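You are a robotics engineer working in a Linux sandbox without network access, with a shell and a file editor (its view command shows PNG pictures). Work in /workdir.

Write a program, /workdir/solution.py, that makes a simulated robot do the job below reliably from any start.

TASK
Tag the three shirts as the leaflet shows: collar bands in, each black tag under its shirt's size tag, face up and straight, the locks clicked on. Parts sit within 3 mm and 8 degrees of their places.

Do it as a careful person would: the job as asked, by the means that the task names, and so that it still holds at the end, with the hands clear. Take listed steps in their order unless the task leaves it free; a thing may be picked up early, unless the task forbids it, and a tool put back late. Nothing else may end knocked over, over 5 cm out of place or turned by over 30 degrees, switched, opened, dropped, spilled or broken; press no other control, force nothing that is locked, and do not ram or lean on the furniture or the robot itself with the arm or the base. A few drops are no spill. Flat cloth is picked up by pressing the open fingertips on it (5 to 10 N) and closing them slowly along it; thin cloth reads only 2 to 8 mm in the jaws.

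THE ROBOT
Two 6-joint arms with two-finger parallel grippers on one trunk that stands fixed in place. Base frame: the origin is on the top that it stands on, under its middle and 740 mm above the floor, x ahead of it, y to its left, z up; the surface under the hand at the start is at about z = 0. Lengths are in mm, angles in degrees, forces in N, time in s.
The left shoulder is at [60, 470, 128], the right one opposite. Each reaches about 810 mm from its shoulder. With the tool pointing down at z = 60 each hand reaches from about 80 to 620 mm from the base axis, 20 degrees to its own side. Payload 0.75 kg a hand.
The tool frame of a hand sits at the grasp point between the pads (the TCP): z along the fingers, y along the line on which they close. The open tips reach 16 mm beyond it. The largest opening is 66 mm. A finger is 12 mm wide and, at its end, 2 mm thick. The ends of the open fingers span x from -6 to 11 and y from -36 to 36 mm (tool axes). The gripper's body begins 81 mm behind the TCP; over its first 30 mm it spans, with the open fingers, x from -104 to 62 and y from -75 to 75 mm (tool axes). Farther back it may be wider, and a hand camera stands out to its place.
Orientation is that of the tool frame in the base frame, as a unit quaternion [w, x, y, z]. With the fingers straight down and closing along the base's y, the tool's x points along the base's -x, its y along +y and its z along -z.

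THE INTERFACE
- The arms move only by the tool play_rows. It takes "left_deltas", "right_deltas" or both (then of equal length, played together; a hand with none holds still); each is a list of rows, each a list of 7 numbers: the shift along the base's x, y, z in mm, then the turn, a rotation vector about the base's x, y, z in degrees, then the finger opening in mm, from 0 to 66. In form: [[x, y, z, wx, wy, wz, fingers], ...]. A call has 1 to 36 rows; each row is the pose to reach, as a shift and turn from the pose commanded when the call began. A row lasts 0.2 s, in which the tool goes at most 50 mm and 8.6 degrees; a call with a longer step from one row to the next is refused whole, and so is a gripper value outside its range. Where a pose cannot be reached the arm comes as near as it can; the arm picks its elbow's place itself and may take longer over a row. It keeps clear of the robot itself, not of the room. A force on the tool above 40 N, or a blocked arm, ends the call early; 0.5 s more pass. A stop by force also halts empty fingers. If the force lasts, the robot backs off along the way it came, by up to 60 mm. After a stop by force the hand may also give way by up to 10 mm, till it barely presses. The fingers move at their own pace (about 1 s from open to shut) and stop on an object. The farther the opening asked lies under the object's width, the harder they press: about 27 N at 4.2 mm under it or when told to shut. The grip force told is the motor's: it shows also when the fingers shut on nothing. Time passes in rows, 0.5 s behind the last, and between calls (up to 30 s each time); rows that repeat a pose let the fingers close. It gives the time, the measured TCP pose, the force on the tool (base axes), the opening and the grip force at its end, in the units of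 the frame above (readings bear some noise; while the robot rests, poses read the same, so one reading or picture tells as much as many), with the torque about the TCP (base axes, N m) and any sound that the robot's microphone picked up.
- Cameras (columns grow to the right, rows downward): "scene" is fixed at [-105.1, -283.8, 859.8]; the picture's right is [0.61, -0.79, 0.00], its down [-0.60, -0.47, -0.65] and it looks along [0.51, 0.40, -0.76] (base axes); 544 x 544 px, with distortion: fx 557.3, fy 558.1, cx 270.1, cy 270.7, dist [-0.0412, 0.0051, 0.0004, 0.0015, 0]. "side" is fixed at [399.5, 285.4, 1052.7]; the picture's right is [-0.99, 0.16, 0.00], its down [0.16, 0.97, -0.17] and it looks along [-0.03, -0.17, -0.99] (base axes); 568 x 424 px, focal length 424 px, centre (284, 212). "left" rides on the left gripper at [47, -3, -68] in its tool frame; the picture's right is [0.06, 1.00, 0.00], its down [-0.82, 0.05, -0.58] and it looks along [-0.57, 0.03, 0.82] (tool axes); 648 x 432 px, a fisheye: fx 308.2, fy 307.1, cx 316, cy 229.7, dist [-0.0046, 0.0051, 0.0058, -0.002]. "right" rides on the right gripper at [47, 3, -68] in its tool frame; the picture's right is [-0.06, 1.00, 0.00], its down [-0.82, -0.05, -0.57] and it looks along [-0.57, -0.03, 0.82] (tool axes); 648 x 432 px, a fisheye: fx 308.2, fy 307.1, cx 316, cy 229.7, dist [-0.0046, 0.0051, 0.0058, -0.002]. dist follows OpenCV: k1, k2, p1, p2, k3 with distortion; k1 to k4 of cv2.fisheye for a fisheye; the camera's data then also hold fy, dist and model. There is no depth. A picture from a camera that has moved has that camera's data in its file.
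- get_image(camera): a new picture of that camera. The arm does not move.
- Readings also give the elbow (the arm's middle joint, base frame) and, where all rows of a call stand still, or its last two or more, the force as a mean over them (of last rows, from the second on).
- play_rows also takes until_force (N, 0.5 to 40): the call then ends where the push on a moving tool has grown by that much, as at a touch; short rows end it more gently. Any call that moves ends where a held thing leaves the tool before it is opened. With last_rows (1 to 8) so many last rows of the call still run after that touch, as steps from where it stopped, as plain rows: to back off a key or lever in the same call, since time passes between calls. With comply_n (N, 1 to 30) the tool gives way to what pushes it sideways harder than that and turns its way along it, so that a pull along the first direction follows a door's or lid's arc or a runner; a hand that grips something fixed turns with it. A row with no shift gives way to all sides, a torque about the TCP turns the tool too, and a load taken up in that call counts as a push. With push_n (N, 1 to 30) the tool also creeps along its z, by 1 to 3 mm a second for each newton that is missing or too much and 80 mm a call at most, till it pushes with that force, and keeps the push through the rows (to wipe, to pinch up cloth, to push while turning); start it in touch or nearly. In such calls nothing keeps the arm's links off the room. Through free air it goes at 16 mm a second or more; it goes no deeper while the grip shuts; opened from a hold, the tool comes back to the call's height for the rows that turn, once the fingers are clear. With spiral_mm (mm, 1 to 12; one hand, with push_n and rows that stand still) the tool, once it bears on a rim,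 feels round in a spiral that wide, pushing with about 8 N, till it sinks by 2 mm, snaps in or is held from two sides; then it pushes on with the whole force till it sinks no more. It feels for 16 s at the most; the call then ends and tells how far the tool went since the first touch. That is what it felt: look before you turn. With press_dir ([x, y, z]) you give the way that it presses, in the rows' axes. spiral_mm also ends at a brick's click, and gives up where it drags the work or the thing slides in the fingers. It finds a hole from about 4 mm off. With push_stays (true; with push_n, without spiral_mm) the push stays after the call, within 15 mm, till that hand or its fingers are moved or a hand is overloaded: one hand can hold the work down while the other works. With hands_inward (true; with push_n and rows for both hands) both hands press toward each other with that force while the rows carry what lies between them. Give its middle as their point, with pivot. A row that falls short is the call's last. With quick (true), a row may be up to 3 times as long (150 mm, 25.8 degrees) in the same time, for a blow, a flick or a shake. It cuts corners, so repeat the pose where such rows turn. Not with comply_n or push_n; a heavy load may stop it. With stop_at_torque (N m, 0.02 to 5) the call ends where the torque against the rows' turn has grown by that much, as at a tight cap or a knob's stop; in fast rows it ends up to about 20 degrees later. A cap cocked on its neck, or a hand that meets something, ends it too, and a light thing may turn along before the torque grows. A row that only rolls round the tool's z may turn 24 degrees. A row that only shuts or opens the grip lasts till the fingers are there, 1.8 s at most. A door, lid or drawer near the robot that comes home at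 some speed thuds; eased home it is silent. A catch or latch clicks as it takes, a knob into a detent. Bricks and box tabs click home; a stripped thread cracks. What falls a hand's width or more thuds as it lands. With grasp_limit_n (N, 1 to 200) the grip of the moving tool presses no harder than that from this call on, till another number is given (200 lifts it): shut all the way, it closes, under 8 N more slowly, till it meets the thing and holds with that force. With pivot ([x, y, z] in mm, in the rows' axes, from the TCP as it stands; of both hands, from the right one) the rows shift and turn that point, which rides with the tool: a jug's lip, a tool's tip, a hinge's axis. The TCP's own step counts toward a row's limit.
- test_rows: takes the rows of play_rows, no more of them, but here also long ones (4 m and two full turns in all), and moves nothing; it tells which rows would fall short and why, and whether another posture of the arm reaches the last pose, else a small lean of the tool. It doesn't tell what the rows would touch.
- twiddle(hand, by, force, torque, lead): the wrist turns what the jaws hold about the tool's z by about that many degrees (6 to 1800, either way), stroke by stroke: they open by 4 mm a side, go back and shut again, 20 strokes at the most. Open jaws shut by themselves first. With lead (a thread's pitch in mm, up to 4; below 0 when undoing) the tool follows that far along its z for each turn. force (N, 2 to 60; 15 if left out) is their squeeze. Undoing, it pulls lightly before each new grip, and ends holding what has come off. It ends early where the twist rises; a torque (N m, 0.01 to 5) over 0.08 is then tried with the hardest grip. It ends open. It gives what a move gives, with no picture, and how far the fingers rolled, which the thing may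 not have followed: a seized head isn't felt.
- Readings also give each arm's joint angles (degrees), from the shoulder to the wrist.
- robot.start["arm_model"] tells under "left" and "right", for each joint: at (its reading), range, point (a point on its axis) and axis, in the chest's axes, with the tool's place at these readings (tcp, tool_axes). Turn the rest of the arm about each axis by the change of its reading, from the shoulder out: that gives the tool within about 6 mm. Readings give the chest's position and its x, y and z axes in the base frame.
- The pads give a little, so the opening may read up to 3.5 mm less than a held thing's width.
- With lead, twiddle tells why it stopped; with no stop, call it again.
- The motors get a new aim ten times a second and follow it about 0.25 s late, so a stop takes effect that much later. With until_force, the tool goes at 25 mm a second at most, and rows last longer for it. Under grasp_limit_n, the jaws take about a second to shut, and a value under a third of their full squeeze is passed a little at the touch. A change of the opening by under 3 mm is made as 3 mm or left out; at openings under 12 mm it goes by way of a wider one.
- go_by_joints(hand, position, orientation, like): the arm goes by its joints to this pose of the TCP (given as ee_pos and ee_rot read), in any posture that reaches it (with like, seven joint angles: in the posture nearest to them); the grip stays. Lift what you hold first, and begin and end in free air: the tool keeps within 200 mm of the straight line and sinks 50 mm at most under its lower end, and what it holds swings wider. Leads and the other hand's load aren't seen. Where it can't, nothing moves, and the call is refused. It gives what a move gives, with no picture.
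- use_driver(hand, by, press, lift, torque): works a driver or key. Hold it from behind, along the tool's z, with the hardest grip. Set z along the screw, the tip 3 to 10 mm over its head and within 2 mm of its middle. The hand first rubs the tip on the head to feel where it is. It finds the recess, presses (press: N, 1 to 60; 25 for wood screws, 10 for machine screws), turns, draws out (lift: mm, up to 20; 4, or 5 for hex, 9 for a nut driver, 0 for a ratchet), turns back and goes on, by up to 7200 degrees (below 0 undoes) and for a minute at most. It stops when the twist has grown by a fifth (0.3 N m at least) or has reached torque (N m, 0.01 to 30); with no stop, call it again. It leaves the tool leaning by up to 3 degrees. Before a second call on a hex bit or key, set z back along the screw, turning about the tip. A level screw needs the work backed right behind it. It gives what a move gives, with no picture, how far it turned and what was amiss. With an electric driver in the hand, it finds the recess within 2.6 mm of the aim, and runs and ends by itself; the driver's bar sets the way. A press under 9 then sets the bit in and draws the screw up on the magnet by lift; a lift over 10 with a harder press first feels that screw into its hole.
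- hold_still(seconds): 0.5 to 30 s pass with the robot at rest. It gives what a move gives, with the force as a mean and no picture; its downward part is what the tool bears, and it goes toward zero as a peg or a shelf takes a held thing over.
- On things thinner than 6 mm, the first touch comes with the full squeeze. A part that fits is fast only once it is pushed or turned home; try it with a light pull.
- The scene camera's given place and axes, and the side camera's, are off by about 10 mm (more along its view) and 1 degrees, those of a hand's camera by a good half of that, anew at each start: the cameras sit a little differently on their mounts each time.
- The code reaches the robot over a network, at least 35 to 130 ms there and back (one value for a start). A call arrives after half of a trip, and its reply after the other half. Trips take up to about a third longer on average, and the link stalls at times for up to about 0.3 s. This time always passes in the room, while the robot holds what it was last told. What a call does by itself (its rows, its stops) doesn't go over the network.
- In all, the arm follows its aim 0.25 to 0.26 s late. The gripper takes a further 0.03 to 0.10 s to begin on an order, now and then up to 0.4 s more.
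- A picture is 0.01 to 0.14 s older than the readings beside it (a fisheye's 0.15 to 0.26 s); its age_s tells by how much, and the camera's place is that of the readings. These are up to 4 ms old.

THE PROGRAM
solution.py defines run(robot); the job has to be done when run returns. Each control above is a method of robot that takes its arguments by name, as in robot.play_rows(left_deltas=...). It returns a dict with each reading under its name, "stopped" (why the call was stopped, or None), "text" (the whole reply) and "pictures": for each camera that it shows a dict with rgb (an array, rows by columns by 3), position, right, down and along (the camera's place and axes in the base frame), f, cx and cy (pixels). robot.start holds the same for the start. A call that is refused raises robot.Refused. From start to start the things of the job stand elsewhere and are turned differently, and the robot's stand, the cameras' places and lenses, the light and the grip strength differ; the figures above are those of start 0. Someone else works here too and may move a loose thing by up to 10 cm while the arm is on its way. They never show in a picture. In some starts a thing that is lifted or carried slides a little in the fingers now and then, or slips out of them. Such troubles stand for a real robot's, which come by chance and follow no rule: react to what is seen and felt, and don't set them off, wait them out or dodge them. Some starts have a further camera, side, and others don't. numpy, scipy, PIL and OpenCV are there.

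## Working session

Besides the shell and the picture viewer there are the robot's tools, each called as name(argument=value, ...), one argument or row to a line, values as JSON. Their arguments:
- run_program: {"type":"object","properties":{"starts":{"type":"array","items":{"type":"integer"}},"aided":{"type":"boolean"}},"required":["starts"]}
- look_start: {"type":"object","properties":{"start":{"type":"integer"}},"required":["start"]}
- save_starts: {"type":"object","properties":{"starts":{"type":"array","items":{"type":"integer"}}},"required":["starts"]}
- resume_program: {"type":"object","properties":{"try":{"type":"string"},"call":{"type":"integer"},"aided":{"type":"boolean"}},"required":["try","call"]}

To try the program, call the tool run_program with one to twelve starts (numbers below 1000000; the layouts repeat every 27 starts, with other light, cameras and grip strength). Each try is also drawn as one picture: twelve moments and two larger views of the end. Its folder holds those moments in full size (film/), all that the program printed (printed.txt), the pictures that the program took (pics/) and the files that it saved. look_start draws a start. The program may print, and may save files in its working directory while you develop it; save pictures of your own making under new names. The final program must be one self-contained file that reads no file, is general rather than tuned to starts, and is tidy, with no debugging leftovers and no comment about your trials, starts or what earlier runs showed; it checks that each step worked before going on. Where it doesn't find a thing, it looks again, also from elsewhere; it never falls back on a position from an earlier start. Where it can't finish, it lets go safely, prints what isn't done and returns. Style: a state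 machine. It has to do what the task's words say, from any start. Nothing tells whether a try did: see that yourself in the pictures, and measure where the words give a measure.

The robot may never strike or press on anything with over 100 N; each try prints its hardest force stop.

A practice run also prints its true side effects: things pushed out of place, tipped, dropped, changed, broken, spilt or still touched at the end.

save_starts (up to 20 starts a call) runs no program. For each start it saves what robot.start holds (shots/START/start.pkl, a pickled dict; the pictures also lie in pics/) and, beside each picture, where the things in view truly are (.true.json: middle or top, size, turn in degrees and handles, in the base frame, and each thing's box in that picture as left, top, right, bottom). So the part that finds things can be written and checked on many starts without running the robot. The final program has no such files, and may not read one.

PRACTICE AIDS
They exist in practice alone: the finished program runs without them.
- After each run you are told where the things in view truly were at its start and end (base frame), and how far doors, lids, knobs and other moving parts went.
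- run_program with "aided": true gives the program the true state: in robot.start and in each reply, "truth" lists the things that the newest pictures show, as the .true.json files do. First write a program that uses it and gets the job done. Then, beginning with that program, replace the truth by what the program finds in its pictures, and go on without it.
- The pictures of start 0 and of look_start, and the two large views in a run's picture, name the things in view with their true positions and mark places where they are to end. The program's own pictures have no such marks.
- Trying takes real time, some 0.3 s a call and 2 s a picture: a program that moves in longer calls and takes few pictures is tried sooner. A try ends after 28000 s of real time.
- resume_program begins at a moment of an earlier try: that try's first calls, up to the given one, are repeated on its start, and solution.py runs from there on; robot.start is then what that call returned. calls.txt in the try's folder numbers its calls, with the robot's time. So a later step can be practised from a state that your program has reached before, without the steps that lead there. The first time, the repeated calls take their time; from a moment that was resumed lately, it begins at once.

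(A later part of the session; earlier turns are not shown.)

run_program(
  starts=[3,4,5],
  aided=true,
)

```text
start 3: the program ran to its end; ended at 446 s after 146 calls; force stops 0; side effects: none; picture: runs/016_start3/film.png
truly, at the start (base frame, mm): shirt board middle [260.0, 43.0, 20.0], turned -86.0 degrees; collar band middle [198.0, 498.0, 10.0], turned -107.0 degrees; black hang tag middle [521.0, 291.0, 14.0], turned -94.0 degrees; size six tag middle [505.0, 46.0, 14.0], turned -94.0 degrees; collar band middle [286.0, 439.0, 10.0], turned -87.0 degrees; black hang tag middle [509.0, 128.0, 14.0], turned -94.0 degrees; size four tag middle [495.0, -118.0, 14.0], turned -94.0 degrees; collar band middle [407.0, 500.0, 10.0], turned -88.0 degrees; black hang tag middle [497.0, -36.0, 14.0], turned -94.0 degrees; size eight tag middle [515.0, 210.0, 14.0], turned -94.0 degrees; tag lock middle [506.0, -199.0, 12.0], turned 86.0 degrees; tag lock middle [467.0, -238.0, 12.0], turned 86.0 degrees; tag lock middle [500.0, -283.0, 12.0], turned 86.0 degrees; tag rack middle [504.0, 12.0, 7.0], turned -94.0 degrees; thumb nut middle [310.0, -425.0, 7.0], turned 90.0 degrees; eyelet middle [370.0, -425.0, 8.0], turned 90.0 degrees
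truly, at the end (base frame, mm): shirt board middle [260.0, 43.0, 20.0], turned -86.0 degrees; collar band middle [198.0, 498.0, 10.0], turned -107.0 degrees; black hang tag middle [521.0, 291.0, 14.0], turned -94.0 degrees; size six tag middle [505.0, 46.0, 14.0], turned -94.0 degrees; collar band middle [286.0, 439.0, 10.0], turned -87.0 degrees; black hang tag middle [509.0, 128.0, 14.0], turned -94.0 degrees; size four tag middle [495.0, -118.0, 14.0], turned -94.0 degrees; collar band middle [407.0, 500.0, 10.0], turned -88.0 degrees; black hang tag middle [497.0, -36.0, 14.0], turned -94.0 degrees; size eight tag middle [515.0, 210.0, 14.0], turned -94.0 degrees; tag lock middle [506.0, -199.0, 12.0], turned 86.0 degrees; tag lock middle [467.0, -238.0, 12.0], turned 86.0 degrees; tag lock middle [500.0, -283.0, 12.0], turned 86.0 degrees; thumb nut middle [310.0, -425.0, 7.0], turned 90.0 degrees; thumb nut middle [250.0, -425.0, 7.0], turned 90.0 degrees; eyelet middle [370.0, -425.0, 8.0], turned 90.0 degrees

start 4: the program ran to its end; ended at 442 s after 148 calls; force stops 0; side effects: none; picture: runs/016_start4/film.png
truly, at the start (base frame, mm): shirt board middle [291.0, 43.0, 20.0], turned -93.0 degrees; collar band middle [197.0, 456.0, 10.0], turned -117.0 degrees; black hang tag middle [499.0, 336.0, 14.0], turned -90.0 degrees; size six tag middle [500.0, 90.0, 14.0], turned -90.0 degrees; collar band middle [292.0, 471.0, 10.0], turned -105.0 degrees; black hang tag middle [499.0, 172.0, 14.0], turned -90.0 degrees; size four tag middle [502.0, -74.0, 14.0], turned -90.0 degrees; collar band middle [397.0, 432.0, 10.0], turned -113.0 degrees; black hang tag middle [498.0, 8.0, 14.0], turned -90.0 degrees; size eight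 tag middle [499.0, 254.0, 14.0], turned -90.0 degrees; tag lock middle [519.0, -154.0, 12.0], turned 90.0 degrees; tag lock middle [483.0, -196.0, 12.0], turned 90.0 degrees; tag lock middle [519.0, -238.0, 12.0], turned 90.0 degrees; tag rack middle [501.0, 56.0, 7.0], turned -90.0 degrees; tagging leaflet middle [665.0, 112.0, 133.0], turned -89.0 degrees; eyelet middle [370.0, -425.0, 8.0], turned 90.0 degrees
truly, at the end (base frame, mm): shirt board middle [291.0, 43.0, 20.0], turned -93.0 degrees; collar band middle [197.0, 456.0, 10.0], turned -117.0 degrees; black hang tag middle [499.0, 336.0, 14.0], turned -90.0 degrees; size six tag middle [500.0, 90.0, 14.0], turned -90.0 degrees; collar band middle [292.0, 471.0, 10.0], turned -105.0 degrees; black hang tag middle [499.0, 172.0, 14.0], turned -90.0 degrees; size four tag middle [502.0, -74.0, 14.0], turned -90.0 degrees; collar band middle [397.0, 432.0, 10.0], turned -113.0 degrees; black hang tag middle [498.0, 8.0, 14.0], turned -90.0 degrees; size eight tag middle [499.0, 254.0, 14.0], turned -90.0 degrees; tag lock middle [519.0, -154.0, 12.0], turned 90.0 degrees; tag lock middle [483.0, -196.0, 12.0], turned 90.0 degrees; tag lock middle [519.0, -238.0, 12.0], turned 90.0 degrees; thumb nut middle [310.0, -425.0, 7.0], turned 90.0 degrees; thumb nut middle [250.0, -425.0, 7.0], turned 90.0 degrees; eyelet middle [370.0, -425.0, 8.0], turned 90.0 degrees

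start 5: the program ran to its end; ended at 445 s after 145 calls; force stops 0; side effects: none; picture: runs/016_start5/film.png
truly, at the start (base frame, mm): shirt board middle [280.0, 66.0, 20.0], turned -96.0 degrees; collar band middle [194.0, 463.0, 10.0], turned -108.0 degrees; black hang tag middle [517.0, 361.0, 14.0], turned -91.0 degrees; size six tag middle [516.0, 115.0, 14.0], turned -91.0 degrees; collar band middle [306.0, 505.0, 10.0], turned -89.0 degrees; black hang tag middle [515.0, 197.0, 14.0], turned -91.0 degrees; size four tag middle [517.0, -49.0, 14.0], turned -91.0 degrees; collar band middle [450.0, 482.0, 10.0], turned -74.0 degrees; black hang tag middle [513.0, 33.0, 14.0], turned -91.0 degrees; size eight tag middle [516.0, 279.0, 14.0], turned -91.0 degrees; tag lock middle [533.0, -129.0, 12.0], turned 89.0 degrees; tag lock middle [496.0, -171.0, 12.0], turned 89.0 degrees; tag lock middle [532.0, -213.0, 12.0], turned 89.0 degrees; tag rack middle [517.0, 81.0, 7.0], turned -91.0 degrees; tagging leaflet middle [688.0, 109.0, 133.0], turned -92.0 degrees; thumb nut middle [310.0, -425.0, 7.0], turned 90.0 degrees
truly, at the end (base frame, mm): shirt board middle [280.0, 66.0, 20.0], turned -96.0 degrees; collar band middle [194.0, 463.0, 10.0], turned -108.0 degrees; black hang tag middle [517.0, 361.0, 14.0], turned -91.0 degrees; size six tag middle [516.0, 115.0, 14.0], turned -91.0 degrees; collar band middle [306.0, 505.0, 10.0], turned -89.0 degrees; black hang tag middle [515.0, 197.0, 14.0], turned -91.0 degrees; size four tag middle [517.0, -49.0, 14.0], turned -91.0 degrees; collar band middle [450.0, 482.0, 10.0], turned -74.0 degrees; black hang tag middle [513.0, 33.0, 14.0], turned -91.0 degrees; size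 eight tag middle [516.0, 279.0, 14.0], turned -91.0 degrees; tag lock middle [533.0, -129.0, 12.0], turned 89.0 degrees; tag lock middle [496.0, -171.0, 12.0], turned 89.0 degrees; tag lock middle [532.0, -213.0, 12.0], turned 89.0 degrees; thumb nut middle [310.0, -425.0, 7.0], turned 90.0 degrees; thumb nut middle [250.0, -425.0, 7.0], turned 90.0 degrees; eyelet middle [370.0, -425.0, 8.0], turned 90.0 degrees
```

```bash
cd /workdir && ls && cat src/a_base.py src/b_arm.py
```

```text
__pycache__
ba1.pkl
ba1.py
ba2.pkl
ba2.py
ba3.pkl
ba3.py
ba4.py
cam.py
devlog.py
e.py
e1.py
e2.py
e3.py
e4.py
e5.py
e6.py
e7.py
edge.py
elib.py
fing.pkl
fing.py
fr.py
kin.py
lib0.py
mk.sh
mont.py
off.py
pics
runs
shots
solution.py
src
start0
t.py
tagba.py
tr.py
v
"""Tags three folded shirts: collar bands, black tags, size tags and locks, in the leaflet's order.

Everything is found with the hand cameras, by fitting outlines of known size to the edges in their
pictures. Poses are 4x4 matrices in the base frame (mm). A hand's pose is that of the point between
its fingertips, with x away from its camera, y along the jaws and z up the fingers.
"""
import math

import cv2
import numpy as np


# ---------------------------------------------------------------- geometry

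def turn(vector):
    """Rotation matrix of a rotation vector in radians."""
    return cv2.Rodrigues(np.asarray(vector, float))[0]


def turn_vector(rotation):
    return cv2.Rodrigues(np.ascontiguousarray(rotation))[0].ravel()


def about_y(angle):
    return turn([0, angle, 0])


def about_z(angle):
    return turn([0, 0, angle])


def rigid(position, rotation):
    pose = np.eye(4)
    pose[:3, :3], pose[:3, 3] = rotation, position
    return pose


def place(x=0.0, y=0.0, z=0.0, yaw=0.0, lean=0.0):
    """A pose turned by yaw, whose downward axis leans forward by lean (degrees)."""
    return rigid([x, y, z], about_z(math.radians(yaw)) @ about_y(-math.radians(lean)))


def shifted(pose, x=0.0, y=0.0, z=0.0):
    return rigid(pose[:3, 3] + [x, y, z], pose[:3, :3])


def at_height(pose, z):
    return shifted(pose, z=z - pose[2, 3])


def inverse(pose):
    return rigid(-pose[:3, :3].T @ pose[:3, 3], pose[:3, :3].T)


def carry(pose, points):
    return np.asarray(points, float) @ pose[:3, :3].T + pose[:3, 3]


def yaw_of(pose):
    return math.degrees(math.atan2(-pose[0, 1], pose[1, 1]))


def tilt_of(pose):
    return math.degrees(math.acos(min(1.0, pose[2, 2])))


def levelled(pose):
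    return place(*pose[:3, 3], yaw_of(pose))


def wrap(angle, period=360.0):
    return (angle + period / 2) % period - period / 2


def apart(a, b):
    """Horizontal distance between two poses."""
    return float(np.linalg.norm(a[:2, 3] - b[:2, 3]))


def unit(vectors):
    return vectors / (np.linalg.norm(vectors, axis=-1, keepdims=True) + 1e-12)


def nearest_rotation(matrix):
    u, _, v = np.linalg.svd(matrix)
    return u @ v


def from_quaternion(quaternion):
    w, *axis = quaternion
    return turn(unit(np.array(axis, float)) * 2 * math.atan2(np.linalg.norm(axis), w))


def to_quaternion(rotation):
    vector = turn_vector(rotation)
    half = np.linalg.norm(vector) / 2
    return [math.cos(half), *(unit(vector) * math.sin(half)).tolist()]


class Setback(Exception):
    """A step did not work out; the state machine decides what to try next."""


# ---------------------------------------------------------------- the arms

SHOULDER = {"left": np.array([60.0, 470.0, 128.0]), "right": np.array([60.0, -470.0, 128.0])}
UPPER_ARM, FOREARM, WRIST_TO_TCP = np.array([59.55, 0.0, 300.05]), 300.0, 199.75
TIP_IN_TOOL = rigid([5.0, 0.0, 16.0], np.diag([-1.0, 1.0, -1.0]))
JOINT_LOW = np.radians([-170, -100, 28, -170, 15, -170])
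JOINT_HIGH = np.radians([170, 67, 172, 170, 122, 170])
FRICTION = np.radians([0.18, 0.85, 0.42, 0.2, 0.25, 0.25])
SAG = np.radians([0.0, 0.4, -0.6, 0.0, 0.0, 0.0])
LEAST_STEP = np.radians([0.025, 0.04, 0.035, 0.05, 0.05, 0.15])
OPEN, REST_ROWS = 66.0, 3


def forward(side, joints):
    """The tool pose at these joint angles."""
    upper = about_z(joints[0]) @ about_y(joints[1])
    lower = upper @ about_y(joints[2])
    tool = lower @ about_z(joints[3]) @ about_y(joints[4]) @ about_z(joints[5])
    return rigid(SHOULDER[side] + upper @ UPPER_ARM + lower[:, 2] * FOREARM + tool[:, 2] * WRIST_TO_TCP, tool)


def joints_for(side, tool):
    """Joint angles for a tool pose, elbow up; beyond its reach the arm comes out straight."""
    wrist = tool[:3, 3] - WRIST_TO_TCP * tool[:3, 2] - SHOULDER[side]
    upper, offset = np.linalg.norm(UPPER_ARM), math.atan2(UPPER_ARM[0], UPPER_ARM[2])
    bend = math.acos(np.clip((wrist @ wrist - upper ** 2 - FOREARM ** 2) / (2 * upper * FOREARM), -1, 1))
    waist = math.atan2(wrist[1], wrist[0])
    shoulder = (math.atan2(math.hypot(wrist[0], wrist[1]), wrist[2]) - offset
                - math.atan2(FOREARM * math.sin(bend), upper + FOREARM * math.cos(bend)))
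    rest = (about_z(waist) @ about_y(shoulder + bend + offset)).T @ tool[:3, :3]
    return np.array([waist, shoulder, bend + offset, math.atan2(rest[1, 2], rest[0, 2]),
                     math.acos(np.clip(rest[2, 2], -1, 1)), math.atan2(rest[2, 1], -rest[2, 0])])


class Hand:
    """One arm with its gripper and camera. It learns its joints' friction and its readings' errors."""

    def __init__(self, robot, side):
        self.robot, self.side = robot, side
        self.read(robot.start)
        self.aim = self.tool.copy()
        self.opening = OPEN
        self.sag, self.friction, self.heading = SAG.copy(), FRICTION.copy(), np.zeros(6)
        self.tilt_error, self.height_error = np.zeros(3), 0.0
        self.mount = inverse(self.pose) @ camera_pose(robot.start["pictures"][side])

    def read(self, reply):
        side = self.side
        self.tool = rigid(reply[side + "_ee_pos"], from_quaternion(reply[side + "_ee_rot"]))
        self.joints = joints_for(side, self.tool)
        self.gap = reply[side + "_finger_gap"]
        self.force = np.array(reply[side + "_contact_force"], float)
        self.reply = reply

    def bearing(self, pose):
        """The turn of the arm's own plane when it reaches for this pose."""
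        offset = pose[:3, 3] - SHOULDER[self.side]
        return about_z(math.atan2(offset[1], offset[0]))

    @property
    def pose(self):
        tip = self.tool @ TIP_IN_TOOL
        return rigid(tip[:3, 3] + [0, 0, self.height_error], turn(self.bearing(tip) @ self.tilt_error) @ tip[:3, :3])

    def solve(self, pose):
        rotation = turn(-self.bearing(pose) @ self.tilt_error) @ pose[:3, :3]
        return joints_for(self.side, rigid(pose[:3, 3] - [0, 0, self.height_error], rotation) @ inverse(TIP_IN_TOOL))

    def reaches(self, pose, margin=0.0):
        joints, margin = self.solve(pose), math.radians(margin)
        return bool(np.all(joints > JOINT_LOW + margin) and np.all(joints < JOINT_HIGH - margin))

    def learn_level(self, seen, height):
        """Corrects the hand's pose by a thing seen that is known to lie level at this height; returns its pose."""
        before = self.pose
        self.tilt_error = self.tilt_error + self.bearing(before).T @ np.cross(seen[:3, 2], [0, 0, 1])
        self.height_error += height - (self.pose @ inverse(before) @ seen)[2, 3]
        return levelled(self.pose @ inverse(before) @ seen)

    def play(self, path, **options):
        """Commands the joint angles in path, one row each. Returns why it was stopped, if it was."""
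        aims = [forward(self.side, joints) for joints in path]
        rows = [[*(aim[:3, 3] - self.aim[:3, 3]), *np.degrees(turn_vector(aim[:3, :3] @ self.aim[:3, :3].T)),
                 self.opening] for aim in aims]
        reply = self.robot.play_rows(**{self.side + "_deltas": np.array(rows).tolist()}, **options)
        self.read(reply)
        self.aim = self.tool.copy() if reply["stopped"] else aims[-1]
        return reply["stopped"]

    def anchor(self, rise):
        """Rises by an absolute command, so that the commanded pose is known exactly."""
        aim = shifted(self.tool, z=rise)
        self.read(self.robot.go_by_joints(hand=self.side, position=aim[:3, 3].tolist(), orientation=to_quaternion(aim[:3, :3]),
                                          like=self.reply[self.side + "_joint angles"]))
        self.aim = aim

    def follow(self, waypoints, pace=45.0):
        """Goes through joint angles, leading each joint by its friction, and learns from where it ends."""
        commanded = joints_for(self.side, self.aim)
        path, last, heading = [commanded], self.joints, np.zeros(6)
        for joints in waypoints:
            moving = np.abs(joints - last) > LEAST_STEP * np.where((joints - last) * self.heading < 0, 2.5, 1)
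            heading = np.where(moving, np.sign(joints - last), heading)
            last = np.where(moving, joints, last)
            path.append(np.where(heading != 0, last + self.sag + heading * self.friction, commanded))
        rows = []
        for a, b in zip(path, path[1:]):
            step = inverse(forward(self.side, a)) @ forward(self.side, b)
            count = math.ceil(max(np.linalg.norm(step[:3, 3]) / pace, np.linalg.norm(turn_vector(step[:3, :3])) / 0.135, 1))
            rows += [a + (b - a) * k / count for k in range(1, count + 1)]
        rows += rows[-1:] * REST_ROWS
        for first in range(0, len(rows), 18):
            stopped = self.play(rows[first:first + 18])
            if stopped:
                self.heading = np.zeros(6)
                raise Setback(f"the {self.side} arm was stopped: {stopped}")
        miss = np.clip(path[-1] - self.joints - self.sag - heading * self.friction, -0.03, 0.03) * (heading != 0)
        far = np.abs(path[-1] - path[0])[:3].max() > 0.1
        self.sag += miss * (0.8 if far else 0.35)
        if not far:
            self.friction = np.clip(self.friction + 0.25 * miss * heading, 0.5 * FRICTION, 2 * FRICTION)
        self.heading = np.where(heading != 0, heading, self.heading)

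    def move(self, goal, step=35.0):
        """A straight move, in rows of about step mm."""
        start = self.pose
        shift, yaw = goal[:3, 3] - start[:3, 3], wrap(yaw_of(goal) - yaw_of(start))
        sweep = np.degrees(self.solve(goal) - self.joints)
        yaw += 360 * round((sweep[0] - sweep[5] - yaw) / 360)
        rest = turn_vector(start[:3, :3].T @ about_z(-math.radians(yaw)) @ goal[:3, :3])
        count = math.ceil(max(np.linalg.norm(shift) / step, math.hypot(yaw, np.degrees(np.linalg.norm(rest))) / 7, 1))
        poses = [rigid(start[:3, 3] + shift * s, about_z(math.radians(yaw * s)) @ start[:3, :3] @ turn(rest * s))
                 for s in np.arange(1, count + 1) / count]
        if not self.reaches(goal, -4):
            raise Setback(f"the {self.side} arm cannot reach {np.round(goal[:3, 3])}")
        self.follow([np.clip(self.solve(pose), JOINT_LOW - 0.07, JOINT_HIGH + 0.07) for pose in poses],
                    min(45, 1.3 * step))

    def settle(self, goal, within=0.6, tries=5, step=3.0):
        """Moves and corrects until the readings put the fingertips within so many mm of the goal."""
        for _ in range(tries):
            error = goal[:3, 3] - self.pose[:3, 3]
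            if (math.hypot(error[0], error[1], error[2] / 1.5) < within
                    and np.linalg.norm(turn_vector(goal[:3, :3].T @ self.pose[:3, :3])) < 0.01 * max(within, 1)):
                return True
            self.move(goal, step)
        return False

    def grip(self, opening, limit=200.0):
        self.opening = float(np.clip(opening, 0, OPEN))
        self.play([joints_for(self.side, self.aim)] * 3, grasp_limit_n=limit)

    def look(self):
        picture = self.robot.get_image(camera=self.side)["pictures"][self.side]
        return View(picture, self.pose @ self.mount, self.pose, self.gap)
```

```bash
cd /workdir && cat src/c_view.py src/d_calib.py
```

```text
# ---------------------------------------------------------------- pictures

def camera_pose(picture):
    axes = np.array([picture["right"], picture["down"], picture["along"]], float).T
    return rigid(picture["position"], nearest_rotation(axes))


def sample(image, pixels):
    pixels = pixels.astype(np.float32)
    return cv2.remap(image, pixels[..., 0], pixels[..., 1], cv2.INTER_LINEAR, borderMode=cv2.BORDER_CONSTANT)


class View:
    """A hand camera's picture with its lens, its pose and a mask of what the fingers leave free."""

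    def __init__(self, picture, pose, hand=None, gap=OPEN):
        self.image = np.asarray(picture["rgb"], np.float32)
        self.pose, self.hand = pose, hand
        self.focal = np.array([picture["f"], picture.get("fy", picture["f"])], float)
        self.centre = np.array([picture["cx"], picture["cy"]], float)
        self.lens = np.array(picture["dist"], float)
        rows, columns = np.indices(self.image.shape[:2])
        self.free = (np.hypot(columns - self.centre[0], rows - self.centre[1]) < 322).astype(np.float32)
        if hand is not None:
            for side in (1, -1):
                self.hide(carry(hand, finger_hull(gap, side)))

    def project(self, points):
        local = carry(inverse(self.pose), points)
        radius = np.hypot(local[..., 0], local[..., 1]) + 1e-9
        angle = np.minimum(np.arctan2(radius, local[..., 2]), 1.5)
        bent = angle * np.polyval([*self.lens[3::-1], 1], angle ** 2)
        return local[..., :2] * (bent / radius)[..., None] * self.focal + self.centre

    def hide(self, points, rim=5):
        """Masks the convex hull of these points."""
        hull = cv2.convexHull(np.round(self.project(points)).astype(np.int32))
        cv2.fillConvexPoly(self.free, hull, 0)
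        cv2.polylines(self.free, [hull], True, 0, rim)

    def normals(self, points, tangents):
        """Pixels of outline points, and the directions across the outline, to its right."""
        pixels = self.project(points)
        along = unit(self.project(points + 0.2 * tangents) - pixels)
        return pixels, np.stack([-along[..., 1], along[..., 0]], -1)

    def edges(self, pixels, normals, steps, reach):
        """Seeks an edge within reach of each pixel: a given colour step or, for none, the end of the inner colour.

        Returns the offsets along the normals, the edges' contrast, and which pixels were in sight.
        """
        offsets = np.arange(-reach - 4, reach + 4.01, 0.5)
        across = pixels[:, None] + offsets[None, :, None] * normals[:, None]
        along = np.stack([-normals[:, 1], normals[:, 0]], 1)[:, None]
        profile = sum(sample(self.image, across + k * along) for k in (-1.2, 0, 1.2)) / 3
        free = sample(self.free, across) > 0.99
        free, offsets = free[:, 5:-11] & free[:, 11:-5], offsets[8:-8]
        in_sight = free[:, len(offsets) // 2]
        change = profile[:, 10:-6] - profile[:, 6:-10]
        contrast = np.einsum("nsc,nc->ns", change, unit(steps))
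        merit = contrast.copy()
        border = ~steps.any(axis=1) & in_sight
        if border.any():
            inner = np.median(profile[border, :4].reshape(-1, 3), axis=0)
            strange = np.linalg.norm(profile[border] - inner, axis=2) / (0.25 * np.linalg.norm(inner) + 8)
            contrast[border] = np.linalg.norm(change[border], axis=2)
            merit[border] = np.sqrt(contrast[border]) / (1 + ((strange[:, 1:-15] + strange[:, 3:-13]) / 2) ** 4)
        contrast, merit = contrast * free, merit * free * (1 - 0.3 * (offsets / reach) ** 2)
        each, best = np.arange(len(pixels)), np.clip(merit.argmax(1), 1, len(offsets) - 2)
        for _ in range(2):
            climb = (contrast[each, best + 1] > contrast[each, best]).astype(int)
            best = np.clip(best + climb - (contrast[each, best - 1] > contrast[each, best]), 1, len(offsets) - 2)
        low, peak, high = (contrast[each, best + k] for k in (-1, 0, 1))
        found = in_sight & free[each, best - 1] & free[each, best + 1] & (peak >= low) & (peak >= high)
        between = np.clip(0.5 * (low - high) / np.minimum(low - 2 * peak + high, -1e-6), -1, 1)
        return offsets[best] + 0.5 * between, peak * found, in_sight

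    def fit(self, shape, guess, spread, reach=10):
        """The pose near guess at which the shape's outline lies on the picture's edges.

        spread: how far guess may be off, about and along its own axes (degrees, mm).
        """
        stiffness = 1 / np.r_[np.radians(spread[:3]), spread[3:]] ** 2
        pose = guess
        for reach in [r for r in (20, 16, 12, 9, 6, 4, 3) if r <= reach] + [2.5, 2.5]:
            points, tangents, steps = shape.outline(inverse(pose) @ self.pose, reach)
            pixels, normals = self.normals(carry(pose, points), tangents @ pose[:3, :3].T)
            offsets, contrast, in_sight = self.edges(pixels, normals, steps, reach)
            seen = pixels + offsets[:, None] * normals
            for round_ in range(4):
                pixels = self.project(carry(pose, points))
                errors = ((seen - pixels) * normals).sum(1)
                slopes = np.stack([((self.project(carry(pose, points + 0.01 * axis)) - pixels) * normals).sum(1) * 100
                                   for axis in np.eye(3)], 1)
                slopes = np.hstack([np.cross(points, slopes), slopes])
                weights = (contrast > 4) * np.minimum(contrast / 15, 1) / (1 + (errors / max(0.6, reach / (2 + round_))) ** 2) ** 2
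                drift = inverse(guess) @ pose
                normal = slopes.T @ (slopes * weights[:, None]) + np.diag(stiffness)
                change = np.linalg.solve(normal, slopes.T @ (weights * errors)
                                         - stiffness * np.r_[turn_vector(drift[:3, :3]), drift[:3, 3]])
                pose = pose @ rigid(change[3:], turn(change[:3]))
        return Fit(pose, (contrast > 4) & (np.abs(errors) < 1), in_sight, np.sqrt(np.diag(np.linalg.inv(normal))))

    def candidates(self, shape, guesses, count=4):
        """The few of many guessed poses at which the shape's outline meets the most edges."""
        points, tangents, steps = shape.outline(inverse(guesses[len(guesses) // 2]) @ self.pose, 20)
        soft = cv2.GaussianBlur(self.image, (0, 0), 1.5)
        scores = []
        for batch in np.array_split(guesses, math.ceil(len(guesses) / 1000)):
            turned = batch[:, :3, :3].transpose(0, 2, 1)
            pixels, normals = self.normals(points @ turned + batch[:, None, :3, 3], tangents @ turned)
            outer, inner = sample(soft, pixels + 3 * normals), sample(soft, pixels - 3 * normals)
            change = (outer - inner) / (np.linalg.norm(outer + inner, axis=2, keepdims=True) + 40)
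            merit = np.where(steps.any(axis=1), (change * unit(steps)).sum(2), np.linalg.norm(change, axis=2))
            free = sample(self.free, pixels + 4 * normals) * sample(self.free, pixels - 4 * normals)
            scores.append((np.clip(merit, -0.1, 0.1) * free).sum(1))
        chosen = []
        for pose in guesses[np.argsort(-np.concatenate(scores))[:400]]:
            if len(chosen) < count and all(np.abs(carry(pose, points) - carry(other, points)).max() > 6 for other in chosen):
                chosen.append(pose)
        return chosen

    def search(self, shape, guess, spread, span, yaws=(0,), pace=2.5):
        """Fits a shape that lies within span mm of guess, turned by about one of the yaws."""
        grid = np.arange(-span, span + 0.1, pace)
        guesses = np.array([shifted(guess @ place(yaw=yaw), x, y) for yaw in yaws for x in grid for y in grid])
        return max((self.fit(shape, pose, spread, 9) for pose in self.candidates(shape, guesses)), key=lambda fit: fit.hits)


class Fit:
    """A fitted pose, how many outline points met an edge, their share of those in sight, and its doubt."""

    def __init__(self, pose, hit, in_sight, doubt):
        self.pose, self.hit, self.in_sight = pose, hit, in_sight
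        self.hits, self.share = int(hit.sum()), hit.sum() / max(in_sight.sum(), 1)
        self.tilt_doubt, self.doubt = math.degrees(max(doubt[:2])), max(doubt[3:])


# ---------------------------------------------------------------- what the things look like

BORDER, LIGHTER, DARKER = np.zeros(3), np.ones(3), -np.ones(3)


def line(start, end, count, step, trim=1.2):
    """Outline points along a line; step is the colour on its right less that on its left, seen from above."""
    start, end = np.array(start, float), np.array(end, float)
    along = unit(end - start)
    return np.linspace(start + trim * along, end - trim * along, count), np.tile(along, (count, 1)), np.tile(step, (count, 1))


def oval(centre, x_radius, y_radius, count, step, first=0.0, last=360.0):
    angles = np.radians(first + (last - first) * (np.arange(count) + 0.5) / count)
    cos, sin, flat = np.cos(angles), np.sin(angles), np.zeros(count)
    return (centre + np.stack([x_radius * cos, y_radius * sin, flat], 1),
            unit(np.stack([-x_radius * sin, y_radius * cos, flat], 1)) * np.sign(last - first), np.tile(step, (count, 1)))


def join(parts):
    return tuple(np.vstack(column).astype(float) for column in zip(*parts))


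def box(x0, x1, y0, y1, z, x_count, y_count, step, trim=1.5):
    corners = [(x0, y0, z), (x1, y0, z), (x1, y1, z), (x0, y1, z), (x0, y0, z)]
    return join(line(a, b, count, step, trim) for a, b, count in zip(corners, corners[1:], (x_count, y_count) * 2))


class Shape:
    """A thing's outline: bold edges, and fine ones that count only in a narrow search."""

    def __init__(self, bold, fine=()):
        self.bold, self.whole = join(bold), join([*bold, *fine])

    def outline(self, camera, reach):
        return self.whole if reach <= 3 else self.bold


def finger_hull(gap, side):
    """Points around one finger, in the hand's frame."""
    corners = [(-5, 0, 0), (5, 0, 0), (-5, 2.3, 0), (5, 2.3, 0), (13, 2.3, 22), (22.3, 4.6, 46), (34, 7.5, 76),
               (-9.6, 13.5, 26), (-14, 25, 50), (-20, 45, 70), (20, 60, 70), (-20, 25, 70)]
    return np.array([(x, side * (gap / 2 + y), z) for x, y, z in corners])


def finger_shape(gap):
    parts = []
    for side in (1, -1):
        outer = [(-9.66, 13.45, 26), (-4.54, 2.0, 0)]
        inner = [(-5, 0, 0), (5, 0, 0), (22.35, 4.64, 46)]
        for start, end, count in ((*outer, 16), (*inner[:2], 8), (*inner[1:], 24)):
            ends = [(x, side * (gap / 2 + y), z) for x, y, z in (start, end)]
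            parts.append(line(*ends[::side], count, LIGHTER, 1.5))
    return Shape(parts)


CLOTH = {6: (110, 125, 155), 4: (110, 175, 215), 8: (160, 190, 170)}
TRIM = {6: (20, 20, 50), 4: (50, 110, 160), 8: (15, 50, 35)}
SIZE_COLOUR = {6: (205, 55, 50), 4: (230, 185, 35), 8: (55, 150, 75)}
KRAFT, INK = np.array([190.0, 155.0, 105.0]), np.array([115.0, 50.0, 45.0])
SHIRT_TOP, PIN_HEIGHT, SHIRT_PITCH, COLLAR_AHEAD = 22.5, 16.5, 212.0, 45.7
TAG_WIDTH, TAG_HEAD, TAG_LENGTH = 55.0, 8.0, {"black": 90.0, 8: 82.0, 6: 78.0, 4: 74.0}


def shirt_shape(size):
    """Origin at the foot of the pin, x toward the collar."""
    cloth = np.array(CLOTH[size], float)
    trim, across, flaps = cloth - TRIM[size], np.linspace(16, 55, 20), []
    for side, knots in ((1, (-5.5, 5.35, 21.17, 44.4)), (-1, (-6.02, 3.48, 16.12, 34.33))):
        curve = np.polyfit((16, 29, 42, 55), knots, 3)
        points = np.stack([np.polyval(curve, across), side * across, -0.25 - 0.7 * ((across - 16) / 40) ** 2], 1)
        flaps.append((points, -side * unit(np.gradient(points, axis=0)), np.tile(trim, (20, 1))))
    return Shape([oval((-44.96, 57.45, 0.2), 15.77, 15.77, 32, cloth - SIZE_COLOUR[size]),
                  box(-73.22, -47.97, -93.0, -28.23, -0.9, 6, 14, cloth - (15, 15, 25)),
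                  line((-125, -12.66, 0), (-12, -12.66, 0), 24, trim), line((-12, 12.66, 0), (-125, 12.66, 0), 24, trim),
                  box(55.76, 65.19, -6.15, 6.15, 0.5, 3, 4, DARKER), *flaps])


def tag_shape(kind):
    """Origin at the hole, in the printed face, x toward the near end."""
    half, head, foot, corner = TAG_WIDTH / 2, TAG_HEAD, TAG_HEAD - TAG_LENGTH[kind], 5.5
    stripe = 0 if kind == "black" else 14
    parts = [line((foot + corner + stripe, -half, 0), (head - corner, -half, 0), 20, BORDER),
             line((head, corner - half, 0), (head, half - corner, 0), 12, BORDER),
             line((head - corner, half, 0), (foot + corner + stripe, half, 0), 20, BORDER),
             line((foot, half - corner, 0), (foot, corner - half, 0), 12, BORDER)]
    for x, y, first in ((head - corner, corner - half, -90), (head - corner, half - corner, 0),
                        (foot + corner, half - corner, 90), (foot + corner, corner - half, 180)):
        parts.append(oval((x, y, 0), corner, corner, 2, BORDER, first, first + 90))
    if stripe:
        parts.append(box(foot + 5, foot + 19, -half, half, 0, 0, 12, KRAFT - SIZE_COLOUR[kind], 3))
    return Shape(parts, [oval((0, 0, 0), 2.15, 2.15, 10, BORDER, 360, 0)])


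SHIRTS = {size: shirt_shape(size) for size in CLOTH}
TAGS = {kind: tag_shape(kind) for kind in TAG_LENGTH}


BAND_HEIGHT, BAND_RADII, BAND_WALL = 20.0, (26.0, 33.5), 1.0
LOCK_HEIGHT, LOCK_RADIUS = 14.0, 6.5

BAND = Shape([oval((0, 0, 0), *BAND_RADII, 48, DARKER), oval((0, 0, 0), *np.subtract(BAND_RADII, BAND_WALL), 48, DARKER, 360, 0)])


class LockShape:
    """A cylinder's silhouette; origin in the middle of its top."""

    def outline(self, camera, reach):
        x, y = camera[:2, 3]
        facing = math.degrees(math.atan2(y, x))
        half = math.degrees(math.acos(min(0.95, LOCK_RADIUS / (math.hypot(x, y) + 1e-6))))
        top, foot = np.zeros(3), np.array([0, 0, -LOCK_HEIGHT])
        left, right = (LOCK_RADIUS * np.array([math.cos(a), math.sin(a), 0]) for a in np.radians([facing - half, facing + half]))
        return join([oval(top, LOCK_RADIUS, LOCK_RADIUS, 20, BORDER, facing + half, facing + 360 - half),
                     oval(top, LOCK_RADIUS, LOCK_RADIUS, 10, DARKER, facing - half, facing + half),
                     line(left, left + foot, 4, BORDER, 2), line(right + foot, right, 4, BORDER, 2),
                     oval(foot, LOCK_RADIUS, LOCK_RADIUS, 10, BORDER, facing - half, facing + half)])


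LOCK = LockShape()


def calibrate(hand, pictures):
    """Finds where the camera sits on the hand, from the open fingers in its pictures."""
    brightest = dict(pictures[0], rgb=np.max([picture["rgb"] for picture in pictures], axis=0))
    view, fingers = View(brightest, hand.mount), finger_shape(OPEN)
    grid = np.arange(-21, 21.1, 1.5)
    guesses = np.array([shifted(np.eye(4), x, y, z) for x in grid[2:-2] for y in grid[4:-4] for z in grid])
    fit = max((view.fit(fingers, guess, (0.35, 0.35, 0.35, 10, 10, 10), 9) for guess in view.candidates(fingers, guesses)),
              key=lambda fit: fit.hits)
    return fit
```

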